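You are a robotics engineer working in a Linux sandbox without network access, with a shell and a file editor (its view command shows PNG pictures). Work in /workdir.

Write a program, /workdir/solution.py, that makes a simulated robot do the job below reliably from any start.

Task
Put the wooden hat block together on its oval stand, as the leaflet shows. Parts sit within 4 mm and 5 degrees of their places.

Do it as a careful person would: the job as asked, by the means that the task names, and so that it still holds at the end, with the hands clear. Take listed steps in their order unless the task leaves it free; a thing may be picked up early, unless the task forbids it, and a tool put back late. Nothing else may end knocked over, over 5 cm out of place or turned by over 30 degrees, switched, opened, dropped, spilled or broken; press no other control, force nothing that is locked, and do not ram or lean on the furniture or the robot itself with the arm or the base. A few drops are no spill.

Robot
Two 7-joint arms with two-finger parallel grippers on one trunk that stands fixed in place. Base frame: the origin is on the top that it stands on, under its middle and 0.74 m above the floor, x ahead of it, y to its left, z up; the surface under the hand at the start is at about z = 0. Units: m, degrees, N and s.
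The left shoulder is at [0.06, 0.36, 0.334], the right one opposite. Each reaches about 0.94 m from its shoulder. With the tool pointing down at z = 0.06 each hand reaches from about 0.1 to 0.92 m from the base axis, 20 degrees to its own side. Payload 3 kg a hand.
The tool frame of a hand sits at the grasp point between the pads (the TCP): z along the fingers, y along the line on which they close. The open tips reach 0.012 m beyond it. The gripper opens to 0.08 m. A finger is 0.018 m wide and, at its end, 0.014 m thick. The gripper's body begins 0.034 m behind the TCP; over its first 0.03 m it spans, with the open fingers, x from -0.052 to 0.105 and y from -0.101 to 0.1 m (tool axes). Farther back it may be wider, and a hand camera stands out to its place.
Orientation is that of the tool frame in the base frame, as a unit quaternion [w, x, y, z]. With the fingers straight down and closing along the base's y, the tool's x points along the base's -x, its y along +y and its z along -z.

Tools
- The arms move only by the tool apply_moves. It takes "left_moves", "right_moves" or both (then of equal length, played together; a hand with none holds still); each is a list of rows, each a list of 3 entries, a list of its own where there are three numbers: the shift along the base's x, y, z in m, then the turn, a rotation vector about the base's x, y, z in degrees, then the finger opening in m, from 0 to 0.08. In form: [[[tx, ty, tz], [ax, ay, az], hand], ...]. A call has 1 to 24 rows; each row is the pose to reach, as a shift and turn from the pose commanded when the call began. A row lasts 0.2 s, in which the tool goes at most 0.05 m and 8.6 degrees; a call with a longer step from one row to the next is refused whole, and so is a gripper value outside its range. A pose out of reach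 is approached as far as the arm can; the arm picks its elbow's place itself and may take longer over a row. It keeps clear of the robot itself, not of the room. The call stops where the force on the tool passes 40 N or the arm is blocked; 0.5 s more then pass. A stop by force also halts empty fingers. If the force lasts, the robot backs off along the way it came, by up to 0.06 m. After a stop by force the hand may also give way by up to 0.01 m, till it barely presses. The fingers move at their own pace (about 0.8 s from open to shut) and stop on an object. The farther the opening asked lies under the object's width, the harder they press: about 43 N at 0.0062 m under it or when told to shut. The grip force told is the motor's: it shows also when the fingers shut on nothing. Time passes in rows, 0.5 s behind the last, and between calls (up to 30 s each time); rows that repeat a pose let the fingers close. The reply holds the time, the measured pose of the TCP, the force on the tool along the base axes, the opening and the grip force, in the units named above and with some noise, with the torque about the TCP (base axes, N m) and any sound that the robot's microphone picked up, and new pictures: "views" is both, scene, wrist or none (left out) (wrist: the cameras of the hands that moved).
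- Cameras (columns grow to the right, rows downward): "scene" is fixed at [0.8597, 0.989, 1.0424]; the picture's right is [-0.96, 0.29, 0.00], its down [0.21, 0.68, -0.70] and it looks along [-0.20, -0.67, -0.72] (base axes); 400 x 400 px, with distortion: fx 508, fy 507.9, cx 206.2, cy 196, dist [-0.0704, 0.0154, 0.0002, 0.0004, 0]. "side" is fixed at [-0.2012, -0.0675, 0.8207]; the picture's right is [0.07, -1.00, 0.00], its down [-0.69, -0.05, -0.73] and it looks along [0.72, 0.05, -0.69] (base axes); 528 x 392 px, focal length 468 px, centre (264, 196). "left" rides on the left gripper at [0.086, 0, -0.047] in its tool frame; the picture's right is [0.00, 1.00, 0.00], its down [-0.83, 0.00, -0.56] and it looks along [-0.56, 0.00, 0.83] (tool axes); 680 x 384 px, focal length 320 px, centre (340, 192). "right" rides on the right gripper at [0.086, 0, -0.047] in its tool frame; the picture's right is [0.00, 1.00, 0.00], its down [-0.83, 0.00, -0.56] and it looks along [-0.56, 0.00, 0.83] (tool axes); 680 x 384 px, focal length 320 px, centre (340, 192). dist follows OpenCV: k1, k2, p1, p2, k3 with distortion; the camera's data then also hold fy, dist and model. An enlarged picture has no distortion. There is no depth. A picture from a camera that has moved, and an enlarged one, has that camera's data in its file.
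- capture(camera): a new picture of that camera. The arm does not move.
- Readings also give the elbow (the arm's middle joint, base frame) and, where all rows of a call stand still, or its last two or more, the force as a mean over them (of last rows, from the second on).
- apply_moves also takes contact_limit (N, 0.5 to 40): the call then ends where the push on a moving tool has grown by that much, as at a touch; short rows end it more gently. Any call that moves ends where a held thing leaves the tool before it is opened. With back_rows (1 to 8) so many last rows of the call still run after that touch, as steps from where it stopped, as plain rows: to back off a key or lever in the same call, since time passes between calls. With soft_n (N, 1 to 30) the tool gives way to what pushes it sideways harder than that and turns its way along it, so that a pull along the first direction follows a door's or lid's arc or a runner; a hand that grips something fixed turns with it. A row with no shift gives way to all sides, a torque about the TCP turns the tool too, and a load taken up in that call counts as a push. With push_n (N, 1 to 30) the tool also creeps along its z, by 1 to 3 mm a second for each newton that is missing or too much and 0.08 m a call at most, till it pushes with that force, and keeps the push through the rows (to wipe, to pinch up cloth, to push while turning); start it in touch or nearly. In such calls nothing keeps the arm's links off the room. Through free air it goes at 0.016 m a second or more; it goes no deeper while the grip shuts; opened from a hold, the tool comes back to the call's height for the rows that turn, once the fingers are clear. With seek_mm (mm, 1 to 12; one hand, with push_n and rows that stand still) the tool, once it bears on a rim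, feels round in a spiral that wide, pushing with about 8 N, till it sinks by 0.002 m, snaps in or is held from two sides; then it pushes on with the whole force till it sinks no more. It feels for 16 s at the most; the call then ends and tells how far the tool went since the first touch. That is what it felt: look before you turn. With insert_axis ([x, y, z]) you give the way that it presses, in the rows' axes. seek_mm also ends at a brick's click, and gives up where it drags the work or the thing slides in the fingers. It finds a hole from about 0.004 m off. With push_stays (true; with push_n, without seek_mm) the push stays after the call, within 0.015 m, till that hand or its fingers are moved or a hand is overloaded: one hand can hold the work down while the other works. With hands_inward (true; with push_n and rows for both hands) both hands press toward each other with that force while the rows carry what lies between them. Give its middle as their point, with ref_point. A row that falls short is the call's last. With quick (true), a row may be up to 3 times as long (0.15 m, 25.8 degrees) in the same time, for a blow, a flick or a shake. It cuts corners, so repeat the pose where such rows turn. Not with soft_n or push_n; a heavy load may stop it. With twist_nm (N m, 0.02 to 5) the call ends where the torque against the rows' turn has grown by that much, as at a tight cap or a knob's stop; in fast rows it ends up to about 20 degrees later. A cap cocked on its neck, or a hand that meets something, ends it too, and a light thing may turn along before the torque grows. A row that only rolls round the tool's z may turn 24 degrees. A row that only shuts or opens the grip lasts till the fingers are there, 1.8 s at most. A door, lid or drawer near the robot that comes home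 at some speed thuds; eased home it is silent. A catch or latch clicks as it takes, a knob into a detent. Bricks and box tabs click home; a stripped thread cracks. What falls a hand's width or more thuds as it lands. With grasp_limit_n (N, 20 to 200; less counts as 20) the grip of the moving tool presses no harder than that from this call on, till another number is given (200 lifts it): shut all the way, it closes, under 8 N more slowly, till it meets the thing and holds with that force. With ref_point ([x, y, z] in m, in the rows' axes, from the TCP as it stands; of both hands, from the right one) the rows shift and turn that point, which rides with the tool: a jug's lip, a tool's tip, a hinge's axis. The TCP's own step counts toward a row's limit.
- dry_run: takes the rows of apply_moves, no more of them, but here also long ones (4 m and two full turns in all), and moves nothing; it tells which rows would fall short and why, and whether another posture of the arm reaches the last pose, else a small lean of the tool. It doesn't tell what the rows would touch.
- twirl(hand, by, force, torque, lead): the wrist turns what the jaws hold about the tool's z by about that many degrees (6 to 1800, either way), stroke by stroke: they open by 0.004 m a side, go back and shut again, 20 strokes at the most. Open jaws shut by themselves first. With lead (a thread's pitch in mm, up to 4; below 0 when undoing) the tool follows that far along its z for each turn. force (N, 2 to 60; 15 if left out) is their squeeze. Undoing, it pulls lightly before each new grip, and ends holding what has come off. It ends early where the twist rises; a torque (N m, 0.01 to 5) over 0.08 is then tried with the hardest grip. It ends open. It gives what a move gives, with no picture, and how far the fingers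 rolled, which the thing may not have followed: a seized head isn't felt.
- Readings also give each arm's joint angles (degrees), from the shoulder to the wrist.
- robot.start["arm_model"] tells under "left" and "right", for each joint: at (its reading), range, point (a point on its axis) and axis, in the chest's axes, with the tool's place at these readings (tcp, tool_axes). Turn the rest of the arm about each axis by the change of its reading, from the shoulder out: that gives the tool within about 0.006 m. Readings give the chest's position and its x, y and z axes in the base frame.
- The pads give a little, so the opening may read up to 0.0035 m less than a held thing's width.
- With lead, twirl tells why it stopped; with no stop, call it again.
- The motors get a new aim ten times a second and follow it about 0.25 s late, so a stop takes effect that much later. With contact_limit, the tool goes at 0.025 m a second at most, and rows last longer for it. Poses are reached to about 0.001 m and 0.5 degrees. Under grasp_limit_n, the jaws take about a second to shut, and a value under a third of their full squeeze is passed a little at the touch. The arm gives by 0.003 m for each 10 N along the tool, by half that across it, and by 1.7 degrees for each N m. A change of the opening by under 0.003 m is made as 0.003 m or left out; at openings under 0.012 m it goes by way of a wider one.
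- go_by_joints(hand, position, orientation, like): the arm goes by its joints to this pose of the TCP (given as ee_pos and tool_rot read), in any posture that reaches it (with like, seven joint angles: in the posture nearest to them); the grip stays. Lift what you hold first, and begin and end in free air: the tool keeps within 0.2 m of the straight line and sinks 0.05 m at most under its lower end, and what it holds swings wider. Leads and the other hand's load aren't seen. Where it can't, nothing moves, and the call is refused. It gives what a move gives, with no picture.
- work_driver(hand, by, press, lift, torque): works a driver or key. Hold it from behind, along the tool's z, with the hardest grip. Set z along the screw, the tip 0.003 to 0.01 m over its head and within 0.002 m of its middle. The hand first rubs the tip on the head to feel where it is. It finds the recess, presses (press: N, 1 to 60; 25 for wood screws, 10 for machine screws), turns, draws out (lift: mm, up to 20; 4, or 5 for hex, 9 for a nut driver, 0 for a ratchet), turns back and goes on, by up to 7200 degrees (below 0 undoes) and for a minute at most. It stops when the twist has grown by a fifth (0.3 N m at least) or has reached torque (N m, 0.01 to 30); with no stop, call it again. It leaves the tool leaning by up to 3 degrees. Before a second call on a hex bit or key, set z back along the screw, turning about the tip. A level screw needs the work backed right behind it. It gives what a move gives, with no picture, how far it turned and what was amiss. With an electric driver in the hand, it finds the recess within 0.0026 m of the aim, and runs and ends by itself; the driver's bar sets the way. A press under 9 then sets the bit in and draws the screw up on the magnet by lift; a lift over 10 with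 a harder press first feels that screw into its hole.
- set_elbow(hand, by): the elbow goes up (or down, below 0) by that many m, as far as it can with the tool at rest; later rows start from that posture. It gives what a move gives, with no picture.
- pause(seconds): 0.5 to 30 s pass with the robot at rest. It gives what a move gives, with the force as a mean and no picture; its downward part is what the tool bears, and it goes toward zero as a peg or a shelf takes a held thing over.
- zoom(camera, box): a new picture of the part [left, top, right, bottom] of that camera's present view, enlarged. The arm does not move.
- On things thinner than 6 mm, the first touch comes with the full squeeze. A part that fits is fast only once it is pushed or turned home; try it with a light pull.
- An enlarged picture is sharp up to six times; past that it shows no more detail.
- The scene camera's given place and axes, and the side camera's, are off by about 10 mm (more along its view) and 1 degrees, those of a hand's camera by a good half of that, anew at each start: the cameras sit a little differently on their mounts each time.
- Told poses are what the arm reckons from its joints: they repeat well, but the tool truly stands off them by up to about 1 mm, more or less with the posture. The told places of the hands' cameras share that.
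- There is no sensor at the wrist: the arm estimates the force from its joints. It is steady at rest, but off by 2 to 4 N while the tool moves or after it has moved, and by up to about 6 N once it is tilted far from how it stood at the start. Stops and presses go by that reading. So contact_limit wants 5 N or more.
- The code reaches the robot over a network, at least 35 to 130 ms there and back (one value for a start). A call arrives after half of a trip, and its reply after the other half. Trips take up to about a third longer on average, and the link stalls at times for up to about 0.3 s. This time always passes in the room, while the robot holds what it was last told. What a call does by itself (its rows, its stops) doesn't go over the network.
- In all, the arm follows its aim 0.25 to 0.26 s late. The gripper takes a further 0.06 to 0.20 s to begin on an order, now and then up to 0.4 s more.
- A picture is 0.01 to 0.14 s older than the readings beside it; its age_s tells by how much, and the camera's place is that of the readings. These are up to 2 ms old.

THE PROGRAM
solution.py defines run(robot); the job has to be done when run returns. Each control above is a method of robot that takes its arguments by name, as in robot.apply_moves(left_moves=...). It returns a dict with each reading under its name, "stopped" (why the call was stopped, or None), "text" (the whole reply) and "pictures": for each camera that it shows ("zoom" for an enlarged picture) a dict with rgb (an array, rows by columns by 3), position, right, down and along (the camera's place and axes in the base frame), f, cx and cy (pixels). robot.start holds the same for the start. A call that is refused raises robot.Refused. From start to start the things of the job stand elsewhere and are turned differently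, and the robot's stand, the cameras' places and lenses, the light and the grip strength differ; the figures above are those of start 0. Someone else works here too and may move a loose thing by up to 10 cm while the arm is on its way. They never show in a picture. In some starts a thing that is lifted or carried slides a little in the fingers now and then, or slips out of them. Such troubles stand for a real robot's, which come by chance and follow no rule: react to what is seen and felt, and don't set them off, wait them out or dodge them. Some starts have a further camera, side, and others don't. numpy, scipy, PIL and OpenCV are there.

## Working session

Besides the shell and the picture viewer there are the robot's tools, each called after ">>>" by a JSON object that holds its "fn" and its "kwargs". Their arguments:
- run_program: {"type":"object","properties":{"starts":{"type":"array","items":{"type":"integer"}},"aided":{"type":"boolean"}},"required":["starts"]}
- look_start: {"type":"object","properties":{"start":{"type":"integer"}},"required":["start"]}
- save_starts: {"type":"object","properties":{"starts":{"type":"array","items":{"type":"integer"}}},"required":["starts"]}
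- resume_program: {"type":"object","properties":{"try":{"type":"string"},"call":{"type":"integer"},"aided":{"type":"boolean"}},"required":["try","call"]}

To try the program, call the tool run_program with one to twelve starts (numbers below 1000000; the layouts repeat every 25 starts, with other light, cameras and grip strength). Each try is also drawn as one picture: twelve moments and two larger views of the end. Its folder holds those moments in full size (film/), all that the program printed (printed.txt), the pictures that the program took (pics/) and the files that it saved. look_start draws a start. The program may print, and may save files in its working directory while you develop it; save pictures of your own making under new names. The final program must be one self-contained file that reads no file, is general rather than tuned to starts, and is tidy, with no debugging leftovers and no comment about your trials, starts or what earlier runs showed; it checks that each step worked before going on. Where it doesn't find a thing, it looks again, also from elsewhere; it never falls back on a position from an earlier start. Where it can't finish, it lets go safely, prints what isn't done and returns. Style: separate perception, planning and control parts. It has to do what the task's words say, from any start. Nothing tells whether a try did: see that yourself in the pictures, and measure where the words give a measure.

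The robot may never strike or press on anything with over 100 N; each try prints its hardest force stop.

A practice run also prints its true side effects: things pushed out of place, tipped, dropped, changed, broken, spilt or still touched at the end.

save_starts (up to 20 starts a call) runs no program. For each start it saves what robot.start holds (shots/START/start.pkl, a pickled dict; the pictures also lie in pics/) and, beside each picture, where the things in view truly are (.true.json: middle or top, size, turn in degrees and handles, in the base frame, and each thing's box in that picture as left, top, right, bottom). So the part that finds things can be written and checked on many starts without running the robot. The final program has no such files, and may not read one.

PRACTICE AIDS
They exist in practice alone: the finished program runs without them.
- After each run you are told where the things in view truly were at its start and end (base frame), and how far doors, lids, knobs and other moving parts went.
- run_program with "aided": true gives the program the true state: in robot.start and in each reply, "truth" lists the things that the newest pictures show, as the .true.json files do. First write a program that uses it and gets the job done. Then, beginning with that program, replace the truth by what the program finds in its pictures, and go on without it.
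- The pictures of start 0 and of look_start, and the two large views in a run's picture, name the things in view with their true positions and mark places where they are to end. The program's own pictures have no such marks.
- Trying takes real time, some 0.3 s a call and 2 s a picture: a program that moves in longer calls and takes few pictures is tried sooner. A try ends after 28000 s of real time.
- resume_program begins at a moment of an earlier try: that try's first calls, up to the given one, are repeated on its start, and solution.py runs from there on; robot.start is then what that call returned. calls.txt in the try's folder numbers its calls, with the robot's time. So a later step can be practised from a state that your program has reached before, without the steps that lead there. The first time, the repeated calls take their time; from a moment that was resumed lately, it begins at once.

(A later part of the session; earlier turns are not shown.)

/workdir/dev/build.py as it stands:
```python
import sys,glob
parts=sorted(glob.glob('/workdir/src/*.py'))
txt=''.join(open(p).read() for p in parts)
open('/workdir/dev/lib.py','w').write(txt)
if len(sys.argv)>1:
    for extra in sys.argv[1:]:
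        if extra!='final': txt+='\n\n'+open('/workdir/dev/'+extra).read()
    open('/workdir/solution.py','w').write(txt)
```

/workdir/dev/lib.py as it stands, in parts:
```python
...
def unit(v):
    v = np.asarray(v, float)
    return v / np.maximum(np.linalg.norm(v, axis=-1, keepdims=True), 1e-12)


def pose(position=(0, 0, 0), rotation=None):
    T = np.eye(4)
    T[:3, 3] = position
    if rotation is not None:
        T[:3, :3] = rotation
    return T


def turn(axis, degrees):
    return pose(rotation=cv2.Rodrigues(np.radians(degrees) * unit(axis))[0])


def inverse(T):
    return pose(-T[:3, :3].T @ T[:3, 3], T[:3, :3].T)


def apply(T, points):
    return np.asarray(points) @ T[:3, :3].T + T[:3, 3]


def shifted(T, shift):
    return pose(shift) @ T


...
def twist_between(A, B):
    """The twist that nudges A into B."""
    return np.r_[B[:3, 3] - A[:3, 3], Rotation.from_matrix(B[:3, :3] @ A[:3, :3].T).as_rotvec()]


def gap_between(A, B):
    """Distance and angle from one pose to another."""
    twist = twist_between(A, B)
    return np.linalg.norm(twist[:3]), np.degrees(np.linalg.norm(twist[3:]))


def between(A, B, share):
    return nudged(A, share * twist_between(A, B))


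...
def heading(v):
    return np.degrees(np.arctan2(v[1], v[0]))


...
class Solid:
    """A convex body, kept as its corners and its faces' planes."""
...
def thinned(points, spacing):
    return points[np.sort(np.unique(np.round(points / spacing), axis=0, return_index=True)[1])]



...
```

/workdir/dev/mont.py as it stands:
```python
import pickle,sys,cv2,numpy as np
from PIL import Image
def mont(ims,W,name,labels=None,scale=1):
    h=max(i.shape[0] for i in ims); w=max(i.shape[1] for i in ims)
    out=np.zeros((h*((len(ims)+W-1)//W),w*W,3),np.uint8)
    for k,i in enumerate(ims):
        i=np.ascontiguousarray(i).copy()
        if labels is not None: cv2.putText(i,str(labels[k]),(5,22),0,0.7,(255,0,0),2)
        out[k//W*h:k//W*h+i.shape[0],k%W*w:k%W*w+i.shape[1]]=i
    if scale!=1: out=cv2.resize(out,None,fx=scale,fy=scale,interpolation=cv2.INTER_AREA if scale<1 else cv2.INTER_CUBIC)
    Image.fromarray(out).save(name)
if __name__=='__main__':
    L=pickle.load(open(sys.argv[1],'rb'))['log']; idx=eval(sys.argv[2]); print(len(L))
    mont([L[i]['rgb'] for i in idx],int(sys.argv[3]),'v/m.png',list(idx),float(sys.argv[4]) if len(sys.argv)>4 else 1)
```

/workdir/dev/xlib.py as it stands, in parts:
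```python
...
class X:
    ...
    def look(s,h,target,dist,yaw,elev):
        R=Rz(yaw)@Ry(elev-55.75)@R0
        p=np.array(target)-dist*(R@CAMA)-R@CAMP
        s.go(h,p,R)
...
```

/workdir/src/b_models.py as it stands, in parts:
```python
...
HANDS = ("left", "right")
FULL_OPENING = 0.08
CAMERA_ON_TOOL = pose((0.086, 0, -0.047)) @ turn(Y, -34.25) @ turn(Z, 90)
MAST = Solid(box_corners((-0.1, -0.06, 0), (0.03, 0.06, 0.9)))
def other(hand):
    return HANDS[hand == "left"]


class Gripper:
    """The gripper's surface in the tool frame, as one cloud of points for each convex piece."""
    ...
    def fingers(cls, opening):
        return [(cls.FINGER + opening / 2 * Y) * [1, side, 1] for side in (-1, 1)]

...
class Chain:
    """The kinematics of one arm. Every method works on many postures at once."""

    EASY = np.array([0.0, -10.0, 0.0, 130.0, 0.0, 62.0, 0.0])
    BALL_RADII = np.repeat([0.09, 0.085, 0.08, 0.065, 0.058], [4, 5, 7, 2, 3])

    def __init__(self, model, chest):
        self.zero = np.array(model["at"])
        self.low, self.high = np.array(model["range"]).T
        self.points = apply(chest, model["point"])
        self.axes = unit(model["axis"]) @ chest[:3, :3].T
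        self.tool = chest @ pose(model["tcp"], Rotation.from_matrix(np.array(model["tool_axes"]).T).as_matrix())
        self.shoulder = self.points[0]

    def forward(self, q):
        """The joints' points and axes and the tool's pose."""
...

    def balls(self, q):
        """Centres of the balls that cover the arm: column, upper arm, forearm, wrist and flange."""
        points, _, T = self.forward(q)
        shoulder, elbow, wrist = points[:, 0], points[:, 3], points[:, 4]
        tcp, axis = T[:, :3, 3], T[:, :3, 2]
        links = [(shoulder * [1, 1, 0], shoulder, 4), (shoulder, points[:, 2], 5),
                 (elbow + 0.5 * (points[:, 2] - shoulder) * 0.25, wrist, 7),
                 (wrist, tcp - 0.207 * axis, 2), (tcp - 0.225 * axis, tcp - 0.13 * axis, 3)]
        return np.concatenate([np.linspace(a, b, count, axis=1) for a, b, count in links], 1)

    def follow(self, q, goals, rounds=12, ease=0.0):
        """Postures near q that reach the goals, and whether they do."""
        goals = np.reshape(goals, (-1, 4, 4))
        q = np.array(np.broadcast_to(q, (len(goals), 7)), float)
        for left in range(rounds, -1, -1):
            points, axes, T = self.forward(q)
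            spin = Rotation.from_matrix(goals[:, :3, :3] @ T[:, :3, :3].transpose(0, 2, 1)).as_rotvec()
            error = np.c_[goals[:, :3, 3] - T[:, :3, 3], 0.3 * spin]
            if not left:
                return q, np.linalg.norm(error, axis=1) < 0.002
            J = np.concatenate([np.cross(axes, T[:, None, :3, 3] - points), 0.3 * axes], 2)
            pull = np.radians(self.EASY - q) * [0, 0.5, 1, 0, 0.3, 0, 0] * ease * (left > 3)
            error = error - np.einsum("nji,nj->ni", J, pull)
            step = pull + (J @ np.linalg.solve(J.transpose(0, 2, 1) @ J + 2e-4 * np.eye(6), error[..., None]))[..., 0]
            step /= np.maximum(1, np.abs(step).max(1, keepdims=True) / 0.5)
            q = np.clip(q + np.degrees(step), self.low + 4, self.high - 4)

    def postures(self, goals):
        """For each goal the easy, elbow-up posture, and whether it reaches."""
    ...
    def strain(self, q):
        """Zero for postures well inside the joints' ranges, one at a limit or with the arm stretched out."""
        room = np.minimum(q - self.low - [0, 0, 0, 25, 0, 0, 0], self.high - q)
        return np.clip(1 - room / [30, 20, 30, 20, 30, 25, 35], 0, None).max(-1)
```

```bash
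cd /workdir; python - <<'E'
import re
s=open('src/b_models.py').read()
a=s.index('    def balls(self, q):'); b=s.index('    def follow(self, q')
s=s[:a]+'''    def links(self, q):
        """Both ends of each link, and the tool's pose."""
        points, _, T = self.forward(q)
        shoulder, upper, elbow, wrist = points[:, 0], points[:, 2], points[:, 3], points[:, 4]
        tcp, axis = T[:, :3, 3], T[:, :3, 2]
        ends = [(shoulder * [1, 1, 0], shoulder), (shoulder, upper), (elbow + 0.13 * (upper - shoulder), wrist),
                (wrist, tcp - 0.207 * axis), (tcp - 0.22 * axis, tcp - 0.14 * axis)]
        return np.array(ends).transpose(2, 0, 1, 3), T

    def balls(self, q):
        """Centres and radii of balls that cover the moving links."""
        ends = self.links(q)[0][:, 1:]
        return np.linspace(ends[:, :, 0], ends[:, :, 1], 6, axis=2).reshape(len(ends), -1, 3), np.repeat(self.RADII[1:], 6)

    def clouds(self, q, opening):
        """The arm with its gripper in one posture, as a cloud of points for each convex piece."""
        (ends,), (T,) = self.links(q)
        return ([(pair[:, None] + radius * self.BALL).reshape(-1, 3) for pair, radius in zip(ends, self.RADII)]
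                + [apply(T, cloud) for cloud in Gripper.fingers(opening) + Gripper.BODY])

'''+s[b:]
s=s.replace('''    BALL_RADII = np.repeat([0.09, 0.085, 0.08, 0.065, 0.058], [4, 5, 7, 2, 3])
''','''    RADII = np.array([0.09, 0.085, 0.08, 0.065, 0.058])
    BALL = 1.08 * unit([p for p in itertools.product((-1, 0, 1), repeat=3) if any(p)])
''')
open('src/b_models.py','w').write(s)
E
cat > src/d_planning.py <<'E'


# ======================================================================================
# Planning: clearances, routes and viewpoints
# ======================================================================================

TOOL_DOWN = turn(Y, 180)


class Room:
    """The table and all the solids that a moving arm has to keep clear of."""

    FAR = 0.04

    def __init__(self, things, solids=()):
        self.solids = [(solid, thing.pose) for thing in things for solid in thing.shape.solids]
        self.solids += [(solid, np.eye(4)) for solid in solids]

    def clearance(self, clouds, radii=0.0):
        """For each cloud of points or balls, the least distance to anything, FAR at most."""
        points = clouds.reshape(-1, 3)
        radii = np.broadcast_to(radii, clouds.shape[:2]).ravel()
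        gaps = np.minimum(points[:, 2] - radii, self.FAR)
        reach = self.FAR + radii.max()
        for solid, T in self.solids:
            corners = apply(T, solid.corners)
            low, high = corners.min(0) - reach, corners.max(0) + reach
            near = np.flatnonzero(points[:, 2] < high[2])
            near = near[((points[near] > low) & (points[near] < high)).all(1)]
            gaps[near] = np.minimum(gaps[near], solid.distance(apply(inverse(T), points[near])) - radii[near])
        return gaps.reshape(len(clouds), -1).min(1)

    def clearance_at(self, poses, points):
        """The clearance of one rigid cloud at each of the poses."""
        poses = np.reshape(poses, (-1, 4, 4))
        return self.clearance(points @ poses[:, :3, :3].transpose(0, 2, 1) + poses[:, None, :3, 3])

    def hides(self, eye, points):
        hidden = np.zeros(len(points), bool)
        for solid, T in self.solids:
            hidden |= solid.hides(apply(inverse(T), eye), apply(inverse(T), points), -0.001)
        return hidden


def viewpoint(eye, target, facing):
    """The tool pose whose camera looks from eye at target, with the picture's lower edge toward a heading."""
    along = unit(np.subtract(target, eye))
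    right = unit(np.cross(turn(Z, facing)[:3, 0] + 0.5 * Z, along))
    return pose(eye, np.c_[right, np.cross(along, right), along]) @ inverse(CAMERA_ON_TOOL)


def mirrored(hand, point):
    return np.multiply(point, [1, 1 if hand == "left" else -1, 1])


def survey_poses(hand, again=False):
    """Views from high up that cover this hand's side of the table; again, from other places."""
    views = [((0.36, 0.44, 0.53), (0.50, 0.38, 0), 0), ((0.38, 0.12, 0.53), (0.56, 0.16, 0), 25),
             ((0.66, 0.14, 0.52), (0.36, 0.14, 0), -165), ((0.60, 0.56, 0.50), (0.46, 0.28, 0), -95)]
    if again:
        views = [((0.45, 0.58, 0.58), (0.45, 0.50, 0), -80), ((0.72, 0.32, 0.52), (0.50, 0.32, 0), -150),
                 ((0.55, -0.02, 0.56), (0.55, 0.15, 0), 75), ((0.42, 0.25, 0.58), (0.70, 0.25, 0), 0)]
    side = mirrored(hand, Y)[1]
    return [viewpoint(mirrored(hand, eye), mirrored(hand, target), side * facing) for eye, target, facing in views]


class Planner:
    """Finds postures and routes for the arms as they stand, among the things as they are believed to lie."""

    ROUTE_GAP = 0.025
    COARSE_GRIPPER = thinned(Gripper.points(FULL_OPENING), 0.02)

    def __init__(self, body, scene):
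        self.body, self.scene = body, scene

    def room(self, hand, without=(), other_arm=True):
        clouds = self.body.clouds(other(hand))
        arm = clouds[:5] + [np.vstack(clouds[5:])] if other_arm else clouds[:1]
        return Room([thing for thing in self.scene.found() if thing not in without],
                    [MAST] + [Solid(cloud) for cloud in arm])

    def clearance(self, hand, q, room):
        """The clearance of the whole arm in each posture."""
        chain = self.body.chains[hand]
        return np.minimum(room.clearance(*chain.balls(q)), room.clearance_at(chain.forward(q)[2], self.COARSE_GRIPPER))

    def home(self, hand):
        return self.body.chains[hand].postures(pose(mirrored(hand, (0.42, 0.48, 0.42))) @ TOOL_DOWN)[0][0]

    def route(self, hand, goal):
        """Postures that lead to the goal through free air, or None."""
        chain, start, room = self.body.chains[hand], self.body.joints(hand), self.room(hand)
        ends = chain.forward([start, goal])[2]
        routes = [[goal]]
        for rise in (0.08, 0.2):
            (above_start, above_goal), _ = chain.follow([start, goal], shifted(ends, rise * Z))
            routes += [[above_goal, goal], [above_start, goal], [above_start, above_goal, goal]]
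        routes += [[self.home(hand), goal], [above_start, self.home(hand), above_goal, goal]]
        needed = min(self.ROUTE_GAP, self.clearance(hand, np.array([start, goal]), room).min() - 0.002)
        lowest = min(*ends[:, 2, 3], 0.3) - 0.02
        for route in routes:
            path = np.vstack([np.linspace(a, b, int(np.abs(b - a).max() / 4) + 2) for a, b in zip([start] + route, route)])
            if chain.forward(path)[2][:, 2, 3].min() > lowest and self.clearance(hand, path, room).min() > needed:
                return route
        return None
E
cat > src/e_control.py <<'E'


# ======================================================================================
# Control: the robot's readings and moves
# ======================================================================================

class Setback(Exception):
    """A step didn't work; the job goes on from a fresh look."""


class Body:
    """The robot, with poses in place of its rows and readings."""

    ROWS_PER_CALL = 20

    def __init__(self, robot):
        self.robot, self.state = robot, robot.start
        chest = pose(self.state["chest position"], np.array(self.state["chest axes"]).T)
        self.chains = {hand: Chain(self.state["arm_model"][hand], chest) for hand in HANDS}
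        self.openings = dict.fromkeys(HANDS, FULL_OPENING)

    def call(self, control, **arguments):
        try:
            reply = getattr(self.robot, control)(**arguments)
        except self.robot.Refused as refusal:
            raise Setback(f"{control} was refused: {refusal}")
        self.state = {**self.state, **reply}
        return reply

    def tool(self, hand):
        w, x, y, z = self.state[hand + "_tool_rot"]
        return pose(self.state[hand + "_ee_pos"], Rotation.from_quat([x, y, z, w]).as_matrix())

    def joints(self, hand):
        return np.array(self.state[hand + "_joint angles"])

    def width(self, hand):
        return self.state[hand + "_width"]

    def clouds(self, hand):
        return self.chains[hand].clouds(self.joints(hand), self.width(hand))

    def move(self, hand, poses, step=0.04, **options):
        """Takes the tool through the poses in straight lines; tells why it stopped early, if it did."""
        path = [self.tool(hand)]
        for goal in poses:
            start = path[-1]
            distance, angle = gap_between(start, goal)
            count = max(int(np.ceil(max(distance / step, angle / 7.5))), 1)
            path += [between(start, goal, (i + 1) / count) for i in range(count)]
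        for first in range(0, len(path) - 1, self.ROWS_PER_CALL):
            twists = [twist_between(path[first], T) for T in path[first + 1:first + 1 + self.ROWS_PER_CALL]]
            rows = [[t[:3].tolist(), np.degrees(t[3:]).tolist(), self.openings[hand]] for t in twists]
            stopped = self.call("apply_moves", **{hand + "_moves": rows}, **options)["stopped"]
            if stopped:
                return stopped
        return None

    def swing(self, hand, q):
        """Takes the arm to a posture by its joints."""
        T = self.chains[hand].forward(q)[2][0]
        x, y, z, w = Rotation.from_matrix(T[:3, :3]).as_quat()
        reply = self.call("go_by_joints", hand=hand, position=T[:3, 3].tolist(), orientation=[w, x, y, z], like=q.tolist())
        if reply["stopped"] or gap_between(self.tool(hand), T)[0] > 0.02:
            raise Setback(f"the {hand} arm didn't arrive: {reply['stopped']}")
E
cat > dev/rec.py <<'E'
import pickle as _pk, time as _tm
class Rec:
    def __init__(s,robot):
        s._r=robot; s.start=robot.start; s.Refused=robot.Refused; s.log=[]
    def __getattr__(s,name):
        def f(**kw):
            t=_tm.time()
            try: r=getattr(s._r,name)(**kw)
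            except s.Refused as e:
                s.log.append((name,kw,dict(refused=str(e)))); raise
            s.log.append((name,kw,dict(r,wall=_tm.time()-t))); return r
        return f
    def save(s): _pk.dump(dict(start=dict(s.start),log=s.log),open('rec.pkl','wb'))
E
cat > dev/e7.py <<'E'
class Sc:
    def found(s): return []
def run(robot):
    robot=Rec(robot); body=Body(robot); pl=Planner(body,Sc())
    try:
        for again in (False,True):
            for hand in HANDS:
                r=pl.route(other(hand),pl.home(other(hand)))
                for q in r: body.swing(other(hand),q)
                Q,ok=body.chains[hand].postures(survey_poses(hand,again))
                for q,o in zip(Q,ok):
                    r=pl.route(hand,q) if o else None
                    if r is None: print('no route',hand,o); continue
                    for x in r: body.swing(hand,x)
                    print(hand,len(r),np.abs(body.joints(hand)-q).max().round(1),body.state['time_s'])
                    body.call('capture',camera=hand)
    except Setback as e: print(e)
    robot.save()
E
python dev/build.py rec.py e7.py; cd dev; python - <<'E'
from lib import *
import pickle
np.set_printoptions(precision=2,suppress=True,linewidth=150)
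class R: start=pickle.load(open('../shots/0/start.pkl','rb'))
class Sc:
    def found(s): return []
b=Body(R); pl=Planner(b,Sc())
for h in HANDS:
    print(pl.home(h))
    for ag in (0,1):
        P=survey_poses(h,ag); q,ok=b.chains[h].postures(P)
        for T,a,o in zip(P,q,ok): print(h,T[:3,3],T[:3,2],a.round(),o,b.chains[h].strain(a).round(2))
E
```

```text
[-18.44 -32.62  -0.   137.31   0.    75.32 -18.44]
left [0.43 0.43 0.46] [-0.33 -0.08 -0.94] [-11. -20.  -0. 119.   1. 101. -15.] True 0.0
left [0.45 0.14 0.46] [-0.22 -0.16 -0.96] [ 24. -16.  -1. 117.  13.  88.  45.] True 0.0
left [0.58 0.13 0.47] [ 0.06  0.13 -0.99] [  27.    1.   -0.   98.   -8.   82. -141.] True 0.0
left [0.58 0.48 0.45] [-0.16  0.09 -0.98] [ -10.   -1.    0.  101.   -7.   88. -110.] True 0.0
left [0.46 0.52 0.5 ] [-0.09  0.44 -0.89] [-14. -25.   3. 122. -26.  83. -89.] True 0.0
left [0.65 0.3  0.46] [ 0.14  0.25 -0.96] [  11.    2.   -0.  101.  -17.   73. -141.] True 0.0
left [0.56 0.05 0.49] [-0.13 -0.28 -0.95] [ 26.   5.   0.  91.  18.  84. 102.] True 0.51
left [0.5  0.25 0.52] [-0.15  0.   -0.99] [ 13. -13.  -0. 104.   2.  98.  13.] True 0.0
[-18.44 -32.62   0.   137.32  -0.01  75.31 -18.44]
right [ 0.43 -0.43  0.46] [-0.33  0.08 -0.94] [-11. -20.  -0. 119.   1. 101. -15.] True 0.0
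right [ 0.45 -0.14  0.46] [-0.22  0.16 -0.96] [ 24. -16.  -1. 117.  13.  88.  44.] True 0.0
right [ 0.58 -0.13  0.47] [ 0.06 -0.13 -0.99] [  27.    1.   -0.   98.   -8.   82. -141.] True 0.0
right [ 0.58 -0.48  0.45] [-0.16 -0.09 -0.98] [ -10.   -1.    0.  101.   -7.   88. -110.] True 0.0
right [ 0.46 -0.52  0.5 ] [-0.09 -0.44 -0.89] [-14. -25.   3. 122. -26.  83. -89.] True 0.0
right [ 0.65 -0.3   0.46] [ 0.14 -0.25 -0.96] [  11.    2.   -0.  101.  -17.   73. -141.] True 0.0
right [ 0.56 -0.05  0.49] [-0.13  0.28 -0.95] [ 26.   5.   0.  91.  18.  84. 102.] True 0.51
right [ 0.5  -0.25  0.52] [-0.15  0.   -0.99] [ 13. -13.  -0. 104.   2.  98.  13.] True 0.0
```

>>> {"fn": "run_program", "kwargs": {"starts": [0,1,2,3,4,5,6,7,8,9,10,11], "aided": true}}

```text
start 0: the program ran to its end; ended at 62 s after 36 calls; force stops 0; side effects: none; picture: runs/011_start0/film.png
truly, at the start (base frame, m): oval block stand middle [0.523, -0.05, 0.03], turned 93.0 degrees; brim half middle [0.534, -0.258, 0.026], turned -87.0 degrees; brim half middle [0.579, -0.423, 0.026], turned -84.0 degrees; long crown piece middle [0.376, 0.165, 0.063], turned 18.0 degrees; long crown piece middle [0.517, 0.262, 0.063], turned 98.0 degrees; short crown piece middle [0.658, 0.154, 0.063], turned 157.0 degrees; short crown piece middle [0.599, 0.229, 0.063], turned 90.0 degrees; key piece middle [0.654, 0.437, 0.025], turned -38.0 degrees; hat board middle [0.523, -0.05, 0.006], turned 93.0 degrees
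truly, at the end (base frame, m): oval block stand middle [0.523, -0.05, 0.03], turned 93.0 degrees; brim half middle [0.534, -0.258, 0.026], turned -87.0 degrees; brim half middle [0.579, -0.423, 0.026], turned -84.0 degrees; long crown piece middle [0.376, 0.165, 0.063], turned 18.0 degrees; long crown piece middle [0.517, 0.262, 0.063], turned 98.0 degrees; short crown piece middle [0.658, 0.154, 0.063], turned 157.0 degrees; short crown piece middle [0.599, 0.229, 0.063], turned 90.0 degrees; key piece middle [0.654, 0.437, 0.025], turned -38.0 degrees
left 1 0.6 3.6
left 1 1.0 5.9
left 1 4.3 11.2
left 1 21.2 13.1
right 1 0.3 17.6
right 1 1.6 19.9
right 1 3.9 25.2
right 1 20.8 27.2
left 1 0.3 32.9
left 1 8.7 35.8
left 1 0.7 43.1
left 1 0.2 46.1
right 1 0.3 50.6
right 1 8.4 52.7
right 1 11.7 59.3
right 1 3.8 62.3

start 1: the program ran to its end; ended at 66 s after 36 calls; force stops 0; side effects: none; picture: runs/011_start1/film.png
truly, at the start (base frame, m): oval block stand middle [0.553, -0.012, 0.03], turned 4.0 degrees; brim half middle [0.584, -0.243, 0.026], turned -89.0 degrees; brim half middle [0.463, -0.424, 0.026], turned 74.0 degrees; long crown piece middle [0.319, 0.225, 0.025], turned 91.0 degrees; long crown piece middle [0.511, 0.26, 0.063], turned 89.0 degrees; short crown piece middle [0.611, 0.176, 0.063], turned 95.0 degrees; short crown piece middle [0.673, 0.254, 0.063], turned -62.0 degrees; key piece middle [0.588, 0.351, 0.073], turned -179.0 degrees; hat board middle [0.528, -0.015, 0.006], turned 91.0 degrees; leaflet middle [0.18, 0.066, 0.133], turned 90.0 degrees
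truly, at the end (base frame, m): oval block stand middle [0.553, -0.012, 0.03], turned 4.0 degrees; brim half middle [0.584, -0.243, 0.026], turned -89.0 degrees; brim half middle [0.463, -0.424, 0.026], turned 74.0 degrees; long crown piece middle [0.319, 0.225, 0.025], turned 91.0 degrees; long crown piece middle [0.511, 0.26, 0.063], turned 89.0 degrees; short crown piece middle [0.611, 0.176, 0.063], turned 95.0 degrees; short crown piece middle [0.673, 0.254, 0.063], turned -62.0 degrees; key piece middle [0.588, 0.351, 0.073], turned -179.0 degrees
left 1 1.1 3.9
left 1 1.5 6.1
left 1 4.0 11.3
left 1 21.1 13.9
right 1 0.4 18.3
right 1 1.2 20.5
right 1 4.2 25.7
right 1 21.2 28.3
left 1 0.3 35.3
left 1 8.8 38.1
left 1 0.8 45.4
left 1 0.5 48.3
right 1 0.2 52.6
right 1 8.6 55.4
right 1 12.1 62.7
right 1 4.2 65.6

start 2: the program ran to its end; ended at 67 s after 36 calls; force stops 0; side effects: none; picture: runs/011_start2/film.png
truly, at the start (base frame, m): oval block stand middle [0.525, 0.03, 0.03], turned 90.0 degrees; brim half middle [0.525, -0.179, 0.026], turned -90.0 degrees; brim half middle [0.572, -0.394, 0.025], turned 111.0 degrees; long crown piece middle [0.394, 0.27, 0.063], turned -115.0 degrees; long crown piece middle [0.51, 0.305, 0.063], turned 88.0 degrees; short crown piece middle [0.674, 0.218, 0.063], turned 156.0 degrees; short crown piece middle [0.615, 0.305, 0.063], turned 87.0 degrees; key piece middle [0.662, 0.407, 0.073], turned -81.0 degrees; hat board middle [0.525, 0.03, 0.006], turned 90.0 degrees
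truly, at the end (base frame, m): oval block stand middle [0.525, 0.03, 0.03], turned 90.0 degrees; brim half middle [0.525, -0.179, 0.026], turned -90.0 degrees; brim half middle [0.572, -0.394, 0.025], turned 111.0 degrees; long crown piece middle [0.394, 0.27, 0.063], turned -115.0 degrees; long crown piece middle [0.51, 0.305, 0.063], turned 88.0 degrees; short crown piece middle [0.674, 0.218, 0.063], turned 156.0 degrees; short crown piece middle [0.615, 0.305, 0.063], turned 87.0 degrees; key piece middle [0.662, 0.407, 0.073], turned -81.0 degrees
left 1 2.1 4.2
left 1 1.0 6.5
left 1 4.4 11.7
left 1 21.4 14.3
right 1 0.2 19.5
right 1 1.1 21.8
right 1 4.4 27.0
right 1 21.2 29.6
left 1 0.3 35.9
left 1 8.8 38.7
left 1 2.4 46.0
left 1 0.2 48.9
right 1 0.6 53.2
right 1 8.2 56.1
right 1 11.6 62.8
right 1 3.7 66.5

start 3: the program ran to its end; ended at 67 s after 36 calls; force stops 0; side effects: none; picture: runs/011_start3/film.png
truly, at the start (base frame, m): oval block stand middle [0.516, -0.01, 0.03], turned 88.0 degrees; brim half middle [0.508, -0.218, 0.026], turned -92.0 degrees; brim half middle [0.454, -0.389, 0.026], turned -100.0 degrees; long crown piece middle [0.328, 0.109, 0.056], turned 81.0 degrees; long crown piece middle [0.457, 0.283, 0.063], turned 178.0 degrees; short crown piece middle [0.63, 0.176, 0.063], turned -28.0 degrees; short crown piece middle [0.653, 0.278, 0.063], turned 113.0 degrees; key piece middle [0.669, 0.414, 0.07], turned 118.0 degrees; hat board middle [0.516, -0.01, 0.006], turned 88.0 degrees; leaflet middle [0.163, -0.005, 0.133], turned 91.0 degrees
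truly, at the end (base frame, m): oval block stand middle [0.516, -0.01, 0.03], turned 88.0 degrees; brim half middle [0.508, -0.218, 0.026], turned -92.0 degrees; brim half middle [0.454, -0.389, 0.026], turned -100.0 degrees; long crown piece middle [0.328, 0.109, 0.056], turned 81.0 degrees; long crown piece middle [0.457, 0.283, 0.063], turned 178.0 degrees; short crown piece middle [0.63, 0.176, 0.063], turned -28.0 degrees; short crown piece middle [0.653, 0.278, 0.063], turned 113.0 degrees; key piece middle [0.669, 0.414, 0.07], turned 118.0 degrees
left 1 0.9 3.8
left 1 2.0 6.5
left 1 3.5 11.8
left 1 20.5 14.7
right 1 0.3 20.1
right 1 1.4 22.6
right 1 4.1 28.0
right 1 20.9 30.1
left 1 0.3 35.9
left 1 8.7 38.9
left 1 0.6 46.4
left 1 0.6 49.5
right 1 0.5 54.2
right 1 9.1 56.6
right 1 1.4 63.4
right 1 1.1 66.5

start 4: the program ran to its end; ended at 66 s after 36 calls; force stops 0; side effects: none; picture: runs/011_start4/film.png
truly, at the start (base frame, m): oval block stand middle [0.531, -0.034, 0.03], turned 89.0 degrees; brim half middle [0.527, -0.243, 0.026], turned -91.0 degrees; brim half middle [0.554, -0.398, 0.026], turned 87.0 degrees; long crown piece middle [0.386, 0.215, 0.063], turned 71.0 degrees; long crown piece middle [0.521, 0.241, 0.063], turned 87.0 degrees; short crown piece middle [0.651, 0.169, 0.063], turned 93.0 degrees; short crown piece middle [0.686, 0.262, 0.063], turned -75.0 degrees; key piece middle [0.622, 0.362, 0.073], turned 14.0 degrees; hat board middle [0.531, -0.034, 0.006], turned 89.0 degrees
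truly, at the end (base frame, m): oval block stand middle [0.531, -0.034, 0.03], turned 89.0 degrees; brim half middle [0.527, -0.243, 0.026], turned -91.0 degrees; brim half middle [0.554, -0.398, 0.026], turned 87.0 degrees; long crown piece middle [0.386, 0.215, 0.063], turned 71.0 degrees; long crown piece middle [0.521, 0.241, 0.063], turned 87.0 degrees; short crown piece middle [0.651, 0.169, 0.063], turned 93.0 degrees; short crown piece middle [0.686, 0.262, 0.063], turned -75.0 degrees; key piece middle [0.622, 0.362, 0.073], turned 14.0 degrees
left 1 0.8 3.9
left 1 0.9 6.2
left 1 4.4 11.6
left 1 21.2 13.7
right 1 0.3 18.3
right 1 1.7 20.7
right 1 3.8 26.0
right 1 20.8 28.7
left 1 0.3 35.2
left 1 8.7 38.1
left 1 0.8 45.5
left 1 1.0 48.6
right 1 0.3 53.4
right 1 8.3 55.8
right 1 11.6 62.5
right 1 3.8 65.5

start 5: the program ran to its end; ended at 62 s after 36 calls; force stops 0; side effects: none; picture: runs/011_start5/film.png
truly, at the start (base frame, m): oval block stand middle [0.53, -0.022, 0.03], turned 87.0 degrees; brim half middle [0.52, -0.231, 0.026], turned -93.0 degrees; brim half middle [0.536, -0.408, 0.026], turned -94.0 degrees; long crown piece middle [0.391, 0.217, 0.063], turned -42.0 degrees; long crown piece middle [0.527, 0.253, 0.063], turned 85.0 degrees; short crown piece middle [0.623, 0.164, 0.063], turned 91.0 degrees; short crown piece middle [0.632, 0.248, 0.063], turned 84.0 degrees; key piece middle [0.682, 0.341, 0.073], turned -28.0 degrees; hat board middle [0.53, -0.022, 0.006], turned 87.0 degrees
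truly, at the end (base frame, m): oval block stand middle [0.53, -0.022, 0.03], turned 87.0 degrees; brim half middle [0.52, -0.231, 0.026], turned -93.0 degrees; brim half middle [0.536, -0.408, 0.026], turned -94.0 degrees; long crown piece middle [0.391, 0.217, 0.063], turned -42.0 degrees; long crown piece middle [0.527, 0.253, 0.063], turned 85.0 degrees; short crown piece middle [0.623, 0.164, 0.063], turned 91.0 degrees; short crown piece middle [0.632, 0.248, 0.063], turned 84.0 degrees; key piece middle [0.682, 0.341, 0.073], turned -28.0 degrees
left 1 1.3 3.9
left 1 1.3 6.1
left 1 4.2 11.3
left 1 21.0 13.4
right 1 0.4 17.8
right 1 1.2 20.1
right 1 4.1 25.3
right 1 21.2 27.9
left 1 0.5 34.1
left 1 9.0 36.4
left 1 1.6 43.0
left 1 0.2 45.9
right 1 0.2 50.4
right 1 8.7 52.4
right 1 11.9 59.0
right 1 3.9 61.9

start 6: the program ran to its end; ended at 65 s after 36 calls; force stops 0; side effects: none; picture: runs/011_start6/film.png
truly, at the start (base frame, m): oval block stand middle [0.48, 0.038, 0.03], turned 91.0 degrees; brim half middle [0.483, -0.171, 0.026], turned -89.0 degrees; brim half middle [0.484, -0.297, 0.026], turned -89.0 degrees; long crown piece middle [0.312, 0.258, 0.062], turned -150.0 degrees; long crown piece middle [0.462, 0.313, 0.063], turned 89.0 degrees; short crown piece middle [0.629, 0.222, 0.063], turned -169.0 degrees; short crown piece middle [0.567, 0.314, 0.063], turned 88.0 degrees; key piece middle [0.561, 0.399, 0.073], turned -179.0 degrees; hat board middle [0.48, 0.038, 0.006], turned 91.0 degrees
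truly, at the end (base frame, m): oval block stand middle [0.48, 0.038, 0.03], turned 91.0 degrees; brim half middle [0.483, -0.171, 0.026], turned -89.0 degrees; brim half middle [0.484, -0.297, 0.026], turned -89.0 degrees; long crown piece middle [0.312, 0.258, 0.062], turned -150.0 degrees; long crown piece middle [0.462, 0.313, 0.063], turned 89.0 degrees; short crown piece middle [0.629, 0.222, 0.063], turned -169.0 degrees; short crown piece middle [0.567, 0.314, 0.063], turned 88.0 degrees; key piece middle [0.561, 0.399, 0.073], turned -179.0 degrees
left 1 0.6 3.7
left 1 1.3 6.1
left 1 4.1 11.3
left 1 21.0 13.3
right 1 0.2 17.9
right 1 1.0 20.2
right 1 4.4 25.5
right 1 21.4 28.2
left 1 0.4 34.6
left 1 8.9 36.9
left 1 1.2 43.5
left 1 0.7 46.5
right 1 0.3 51.1
right 1 8.4 54.0
right 1 11.9 61.4
right 1 4.0 64.4

start 7: the program ran to its end; ended at 67 s after 36 calls; force stops 0; side effects: none; picture: runs/011_start7/film.png
truly, at the start (base frame, m): oval block stand middle [0.531, 0.085, 0.03], turned 90.0 degrees; brim half middle [0.529, -0.124, 0.026], turned -90.0 degrees; brim half middle [0.595, -0.327, 0.026], turned 91.0 degrees; long crown piece middle [0.388, 0.349, 0.063], turned 60.0 degrees; long crown piece middle [0.518, 0.36, 0.063], turned 88.0 degrees; short crown piece middle [0.618, 0.274, 0.063], turned 94.0 degrees; short crown piece middle [0.623, 0.359, 0.063], turned 87.0 degrees; key piece middle [0.678, 0.474, 0.073], turned -136.0 degrees; hat board middle [0.531, 0.085, 0.006], turned 90.0 degrees; leaflet middle [0.215, -0.018, 0.133], turned 86.0 degrees
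truly, at the end (base frame, m): oval block stand middle [0.531, 0.085, 0.03], turned 90.0 degrees; brim half middle [0.529, -0.124, 0.026], turned -90.0 degrees; brim half middle [0.595, -0.327, 0.026], turned 91.0 degrees; long crown piece middle [0.388, 0.349, 0.063], turned 60.0 degrees; long crown piece middle [0.518, 0.36, 0.063], turned 88.0 degrees; short crown piece middle [0.618, 0.274, 0.063], turned 94.0 degrees; short crown piece middle [0.623, 0.359, 0.063], turned 87.0 degrees; key piece middle [0.678, 0.474, 0.073], turned -136.0 degrees
left 1 1.1 4.1
left 1 1.5 6.4
left 1 4.0 11.8
left 1 20.9 14.6
right 1 0.4 19.9
right 1 1.1 22.3
right 1 4.3 27.7
right 1 21.1 30.5
left 1 0.4 36.9
left 1 8.2 39.9
left 1 11.7 46.6
left 1 3.8 50.4
right 1 0.2 54.9
right 1 8.7 57.1
right 1 12.0 63.8
right 1 4.1 66.8

start 8: the program ran to its end; ended at 64 s after 36 calls; force stops 0; side effects: none; picture: runs/011_start8/film.png
truly, at the start (base frame, m): oval block stand middle [0.512, 0.073, 0.03], turned 89.0 degrees; brim half middle [0.507, -0.135, 0.026], turned -91.0 degrees; brim half middle [0.502, -0.33, 0.026], turned 64.0 degrees; long crown piece middle [0.277, 0.379, 0.025], turned 84.0 degrees; long crown piece middle [0.465, 0.392, 0.063], turned 69.0 degrees; short crown piece middle [0.602, 0.261, 0.063], turned 93.0 degrees; short crown piece middle [0.634, 0.349, 0.063], turned 62.0 degrees; key piece middle [0.591, 0.46, 0.073], turned -103.0 degrees; hat board middle [0.512, 0.073, 0.006], turned 89.0 degrees
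truly, at the end (base frame, m): oval block stand middle [0.512, 0.073, 0.03], turned 89.0 degrees; brim half middle [0.507, -0.135, 0.026], turned -91.0 degrees; brim half middle [0.502, -0.33, 0.026], turned 64.0 degrees; long crown piece middle [0.277, 0.379, 0.025], turned 84.0 degrees; long crown piece middle [0.465, 0.392, 0.063], turned 69.0 degrees; short crown piece middle [0.602, 0.261, 0.063], turned 93.0 degrees; short crown piece middle [0.634, 0.349, 0.063], turned 62.0 degrees; key piece middle [0.591, 0.46, 0.073], turned -103.0 degrees
left 1 0.8 4.1
left 1 1.5 6.4
left 1 3.9 11.6
left 1 21.0 14.2
right 1 0.1 19.4
right 1 0.7 21.7
right 1 4.6 26.9
right 1 21.4 28.9
left 1 0.6 34.4
left 1 8.1 36.7
left 1 11.4 43.2
left 1 3.5 46.2
right 1 0.4 50.5
right 1 8.5 53.4
right 1 12.0 60.7
right 1 4.1 63.6

start 9: the program ran to its end; ended at 64 s after 36 calls; force stops 0; side effects: none; picture: runs/011_start9/film.png
truly, at the start (base frame, m): oval block stand middle [0.515, 0.08, 0.03], turned 87.0 degrees; brim half middle [0.506, -0.128, 0.026], turned -93.0 degrees; brim half middle [0.454, -0.339, 0.025], turned 134.0 degrees; long crown piece middle [0.401, 0.352, 0.063], turned -123.0 degrees; long crown piece middle [0.512, 0.355, 0.063], turned 85.0 degrees; short crown piece middle [0.662, 0.273, 0.063], turned 66.0 degrees; short crown piece middle [0.617, 0.351, 0.063], turned 84.0 degrees; key piece middle [0.574, 0.573, 0.025], turned 166.0 degrees; hat board middle [0.515, 0.08, 0.006], turned 87.0 degrees; leaflet middle [0.183, 0.045, 0.133], turned 83.0 degrees
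truly, at the end (base frame, m): oval block stand middle [0.515, 0.08, 0.03], turned 87.0 degrees; brim half middle [0.506, -0.128, 0.026], turned -93.0 degrees; brim half middle [0.454, -0.339, 0.025], turned 134.0 degrees; long crown piece middle [0.401, 0.352, 0.063], turned -123.0 degrees; long crown piece middle [0.512, 0.355, 0.063], turned 85.0 degrees; short crown piece middle [0.662, 0.273, 0.063], turned 66.0 degrees; short crown piece middle [0.617, 0.351, 0.063], turned 84.0 degrees; key piece middle [0.574, 0.573, 0.025], turned 166.0 degrees
left 1 0.9 4.2
left 1 1.0 6.5
left 1 4.4 11.8
left 1 21.3 13.8
right 1 0.1 18.4
right 1 1.3 20.8
right 1 4.1 26.1
right 1 21.0 28.2
left 1 0.2 33.9
left 1 8.7 36.9
left 1 12.1 44.3
left 1 4.1 47.4
right 1 0.6 52.0
right 1 8.1 54.3
right 1 11.5 61.0
right 1 3.6 64.1

start 10: the program ran to its end; ended at 65 s after 36 calls; force stops 0; side effects: none; picture: runs/011_start10/film.png
truly, at the start (base frame, m): oval block stand middle [0.513, -0.028, 0.03], turned 86.0 degrees; brim half middle [0.5, -0.236, 0.026], turned -94.0 degrees; brim half middle [0.414, -0.419, 0.026], turned 98.0 degrees; long crown piece middle [0.433, 0.29, 0.063], turned -85.0 degrees; long crown piece middle [0.516, 0.247, 0.063], turned 84.0 degrees; short crown piece middle [0.61, 0.156, 0.063], turned 90.0 degrees; short crown piece middle [0.621, 0.24, 0.063], turned 83.0 degrees; key piece middle [0.603, 0.357, 0.073], turned -76.0 degrees; hat board middle [0.513, -0.028, 0.006], turned 86.0 degrees
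truly, at the end (base frame, m): oval block stand middle [0.513, -0.028, 0.03], turned 86.0 degrees; brim half middle [0.5, -0.236, 0.026], turned -94.0 degrees; brim half middle [0.414, -0.419, 0.026], turned 98.0 degrees; long crown piece middle [0.433, 0.29, 0.063], turned -85.0 degrees; long crown piece middle [0.516, 0.247, 0.063], turned 84.0 degrees; short crown piece middle [0.61, 0.156, 0.063], turned 90.0 degrees; short crown piece middle [0.621, 0.24, 0.063], turned 83.0 degrees; key piece middle [0.603, 0.357, 0.073], turned -76.0 degrees
left 1 1.2 3.8
left 1 1.4 6.3
left 1 4.1 11.7
left 1 21.0 14.5
right 1 0.2 20.0
right 1 1.0 22.4
right 1 4.4 27.8
right 1 21.2 30.0
left 1 0.3 35.8
left 1 8.9 38.4
left 1 0.4 45.1
left 1 1.2 48.2
right 1 0.8 52.8
right 1 7.9 55.2
right 1 11.3 62.0
right 1 3.4 65.1

start 11: the program ran to its end; ended at 66 s after 36 calls; force stops 0; side effects: none; picture: runs/011_start11/film.png
truly, at the start (base frame, m): oval block stand middle [0.522, 0.014, 0.03], turned 89.0 degrees; brim half middle [0.518, -0.195, 0.026], turned -91.0 degrees; brim half middle [0.511, -0.363, 0.026], turned 78.0 degrees; long crown piece middle [0.359, 0.285, 0.062], turned -50.0 degrees; long crown piece middle [0.513, 0.289, 0.063], turned 87.0 degrees; short crown piece middle [0.597, 0.231, 0.063], turned 79.0 degrees; short crown piece middle [0.679, 0.281, 0.063], turned -145.0 degrees; key piece middle [0.644, 0.416, 0.073], turned -156.0 degrees; hat board middle [0.522, 0.014, 0.006], turned 89.0 degrees; leaflet middle [0.23, -0.026, 0.133], turned 91.0 degrees
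truly, at the end (base frame, m): oval block stand middle [0.522, 0.014, 0.03], turned 89.0 degrees; brim half middle [0.518, -0.195, 0.026], turned -91.0 degrees; brim half middle [0.511, -0.363, 0.026], turned 78.0 degrees; long crown piece middle [0.359, 0.285, 0.062], turned -50.0 degrees; long crown piece middle [0.513, 0.289, 0.063], turned 87.0 degrees; short crown piece middle [0.597, 0.231, 0.063], turned 79.0 degrees; short crown piece middle [0.679, 0.281, 0.063], turned -145.0 degrees; key piece middle [0.644, 0.416, 0.073], turned -156.0 degrees
left 1 0.8 4.5
left 1 0.6 6.7
left 1 4.7 11.9
left 1 21.6 14.6
right 1 0.3 20.6
right 1 0.8 22.9
right 1 4.7 28.3
right 1 21.5 30.3
left 1 0.2 35.9
left 1 8.5 38.8
left 1 11.9 46.1
left 1 4.1 49.1
right 1 0.2 53.5
right 1 8.6 55.7
right 1 12.0 62.3
right 1 4.0 66.0
```

```bash
cd /workdir; sed -i "s/print(hand,len(r).*$/pass/" dev/e7.py; python dev/build.py rec.py e7.py; cd dev; python - <<'E'
from lib import *
import pickle
from mont import mont
np.set_printoptions(precision=1,suppress=True,linewidth=150)
D=pickle.load(open('../runs/011_start3/rec.pkl','rb'))
for n,kw,r in D['log'][:22]:
    if n=='go_by_joints': h=kw['hand']; print(h,np.array(kw['like']),np.array(r[h+'_joint angles']),round(r['wall'],2))
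print(D['log'][2][0],D['log'][2][2].keys(),D['log'][2][2]['wall'])
ims=[r['pictures'][kw['camera']]['rgb'] for n,kw,r in D['log'] if n=='capture']
mont(ims,4,'../v/m.png',list(range(16)),0.7)
E
```

```text
right [-18.4 -32.6  -0.  137.3  -0.   75.3 -18.4] [-17.5 -32.7  -0.8 137.4  -0.4  75.3 -17.9] 1.08
left [-11.1 -20.2  -0.  119.    0.6 101.3 -15. ] [-10.2 -20.4  -0.8 119.2   0.4 101.  -14.7] 1.26
left [ 24.1 -16.5  -1.  116.6  13.3  88.1  44.5] [ 22.1 -16.5   0.7 116.7  13.9  88.2  43.9] 1.56
left [  26.8    0.9   -0.    97.8   -8.4   81.6 -140.6] [  30.2    1.    -3.5   97.7   -8.3   81.6 -140.5] 3.25
left [ -10.5   -0.6    0.   100.7   -7.    88.  -110.1] [  10.    -0.7  -20.3  100.8   -7.    88.  -110.1] 1.72
left [-18.5 -32.6   0.  137.3  -0.   75.3 -18.5] [-16.4 -32.5  -1.7 137.1  -1.   75.5 -17.7] 2.17
right [-11.1 -20.3  -0.  119.    0.7 101.3 -14.9] [-10.9 -20.4  -0.3 119.2   0.8 101.1 -14.9] 1.05
right [ 24.2 -16.4  -1.  116.6  13.3  88.1  44.5] [ 22.8 -16.5   0.3 116.6  13.5  88.2  44.2] 1.38
right [  26.8    1.    -0.    97.8   -8.4   81.6 -140.6] [  30.7    0.8   -4.1   98.    -8.2   81.4 -140.8] 3.0
right [ -10.4   -0.6    0.   100.8   -6.9   88.  -110.1] [  10.4   -0.8  -20.9  101.    -7.1   87.7 -109.9] 1.15
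right [-18.4 -32.6  -0.  137.3  -0.   75.3 -18.4] [-16.7 -32.7  -1.5 137.4  -0.7  75.2 -17.8] 1.89
left [-14.2 -24.6   2.8 122.1 -25.6  83.3 -89.4] [-14.3 -24.6   2.8 122.  -25.4  83.5 -89.7] 1.64
left [  10.7    1.6   -0.1  100.7  -16.7   73.  -141.5] [   2.     1.3    8.6  101.   -16.9   72.6 -141.4] 1.74
capture dict_keys(['stopped', 'text', 'taken', 'truth', 'pictures', 'wall']) 0.5860459804534912
```

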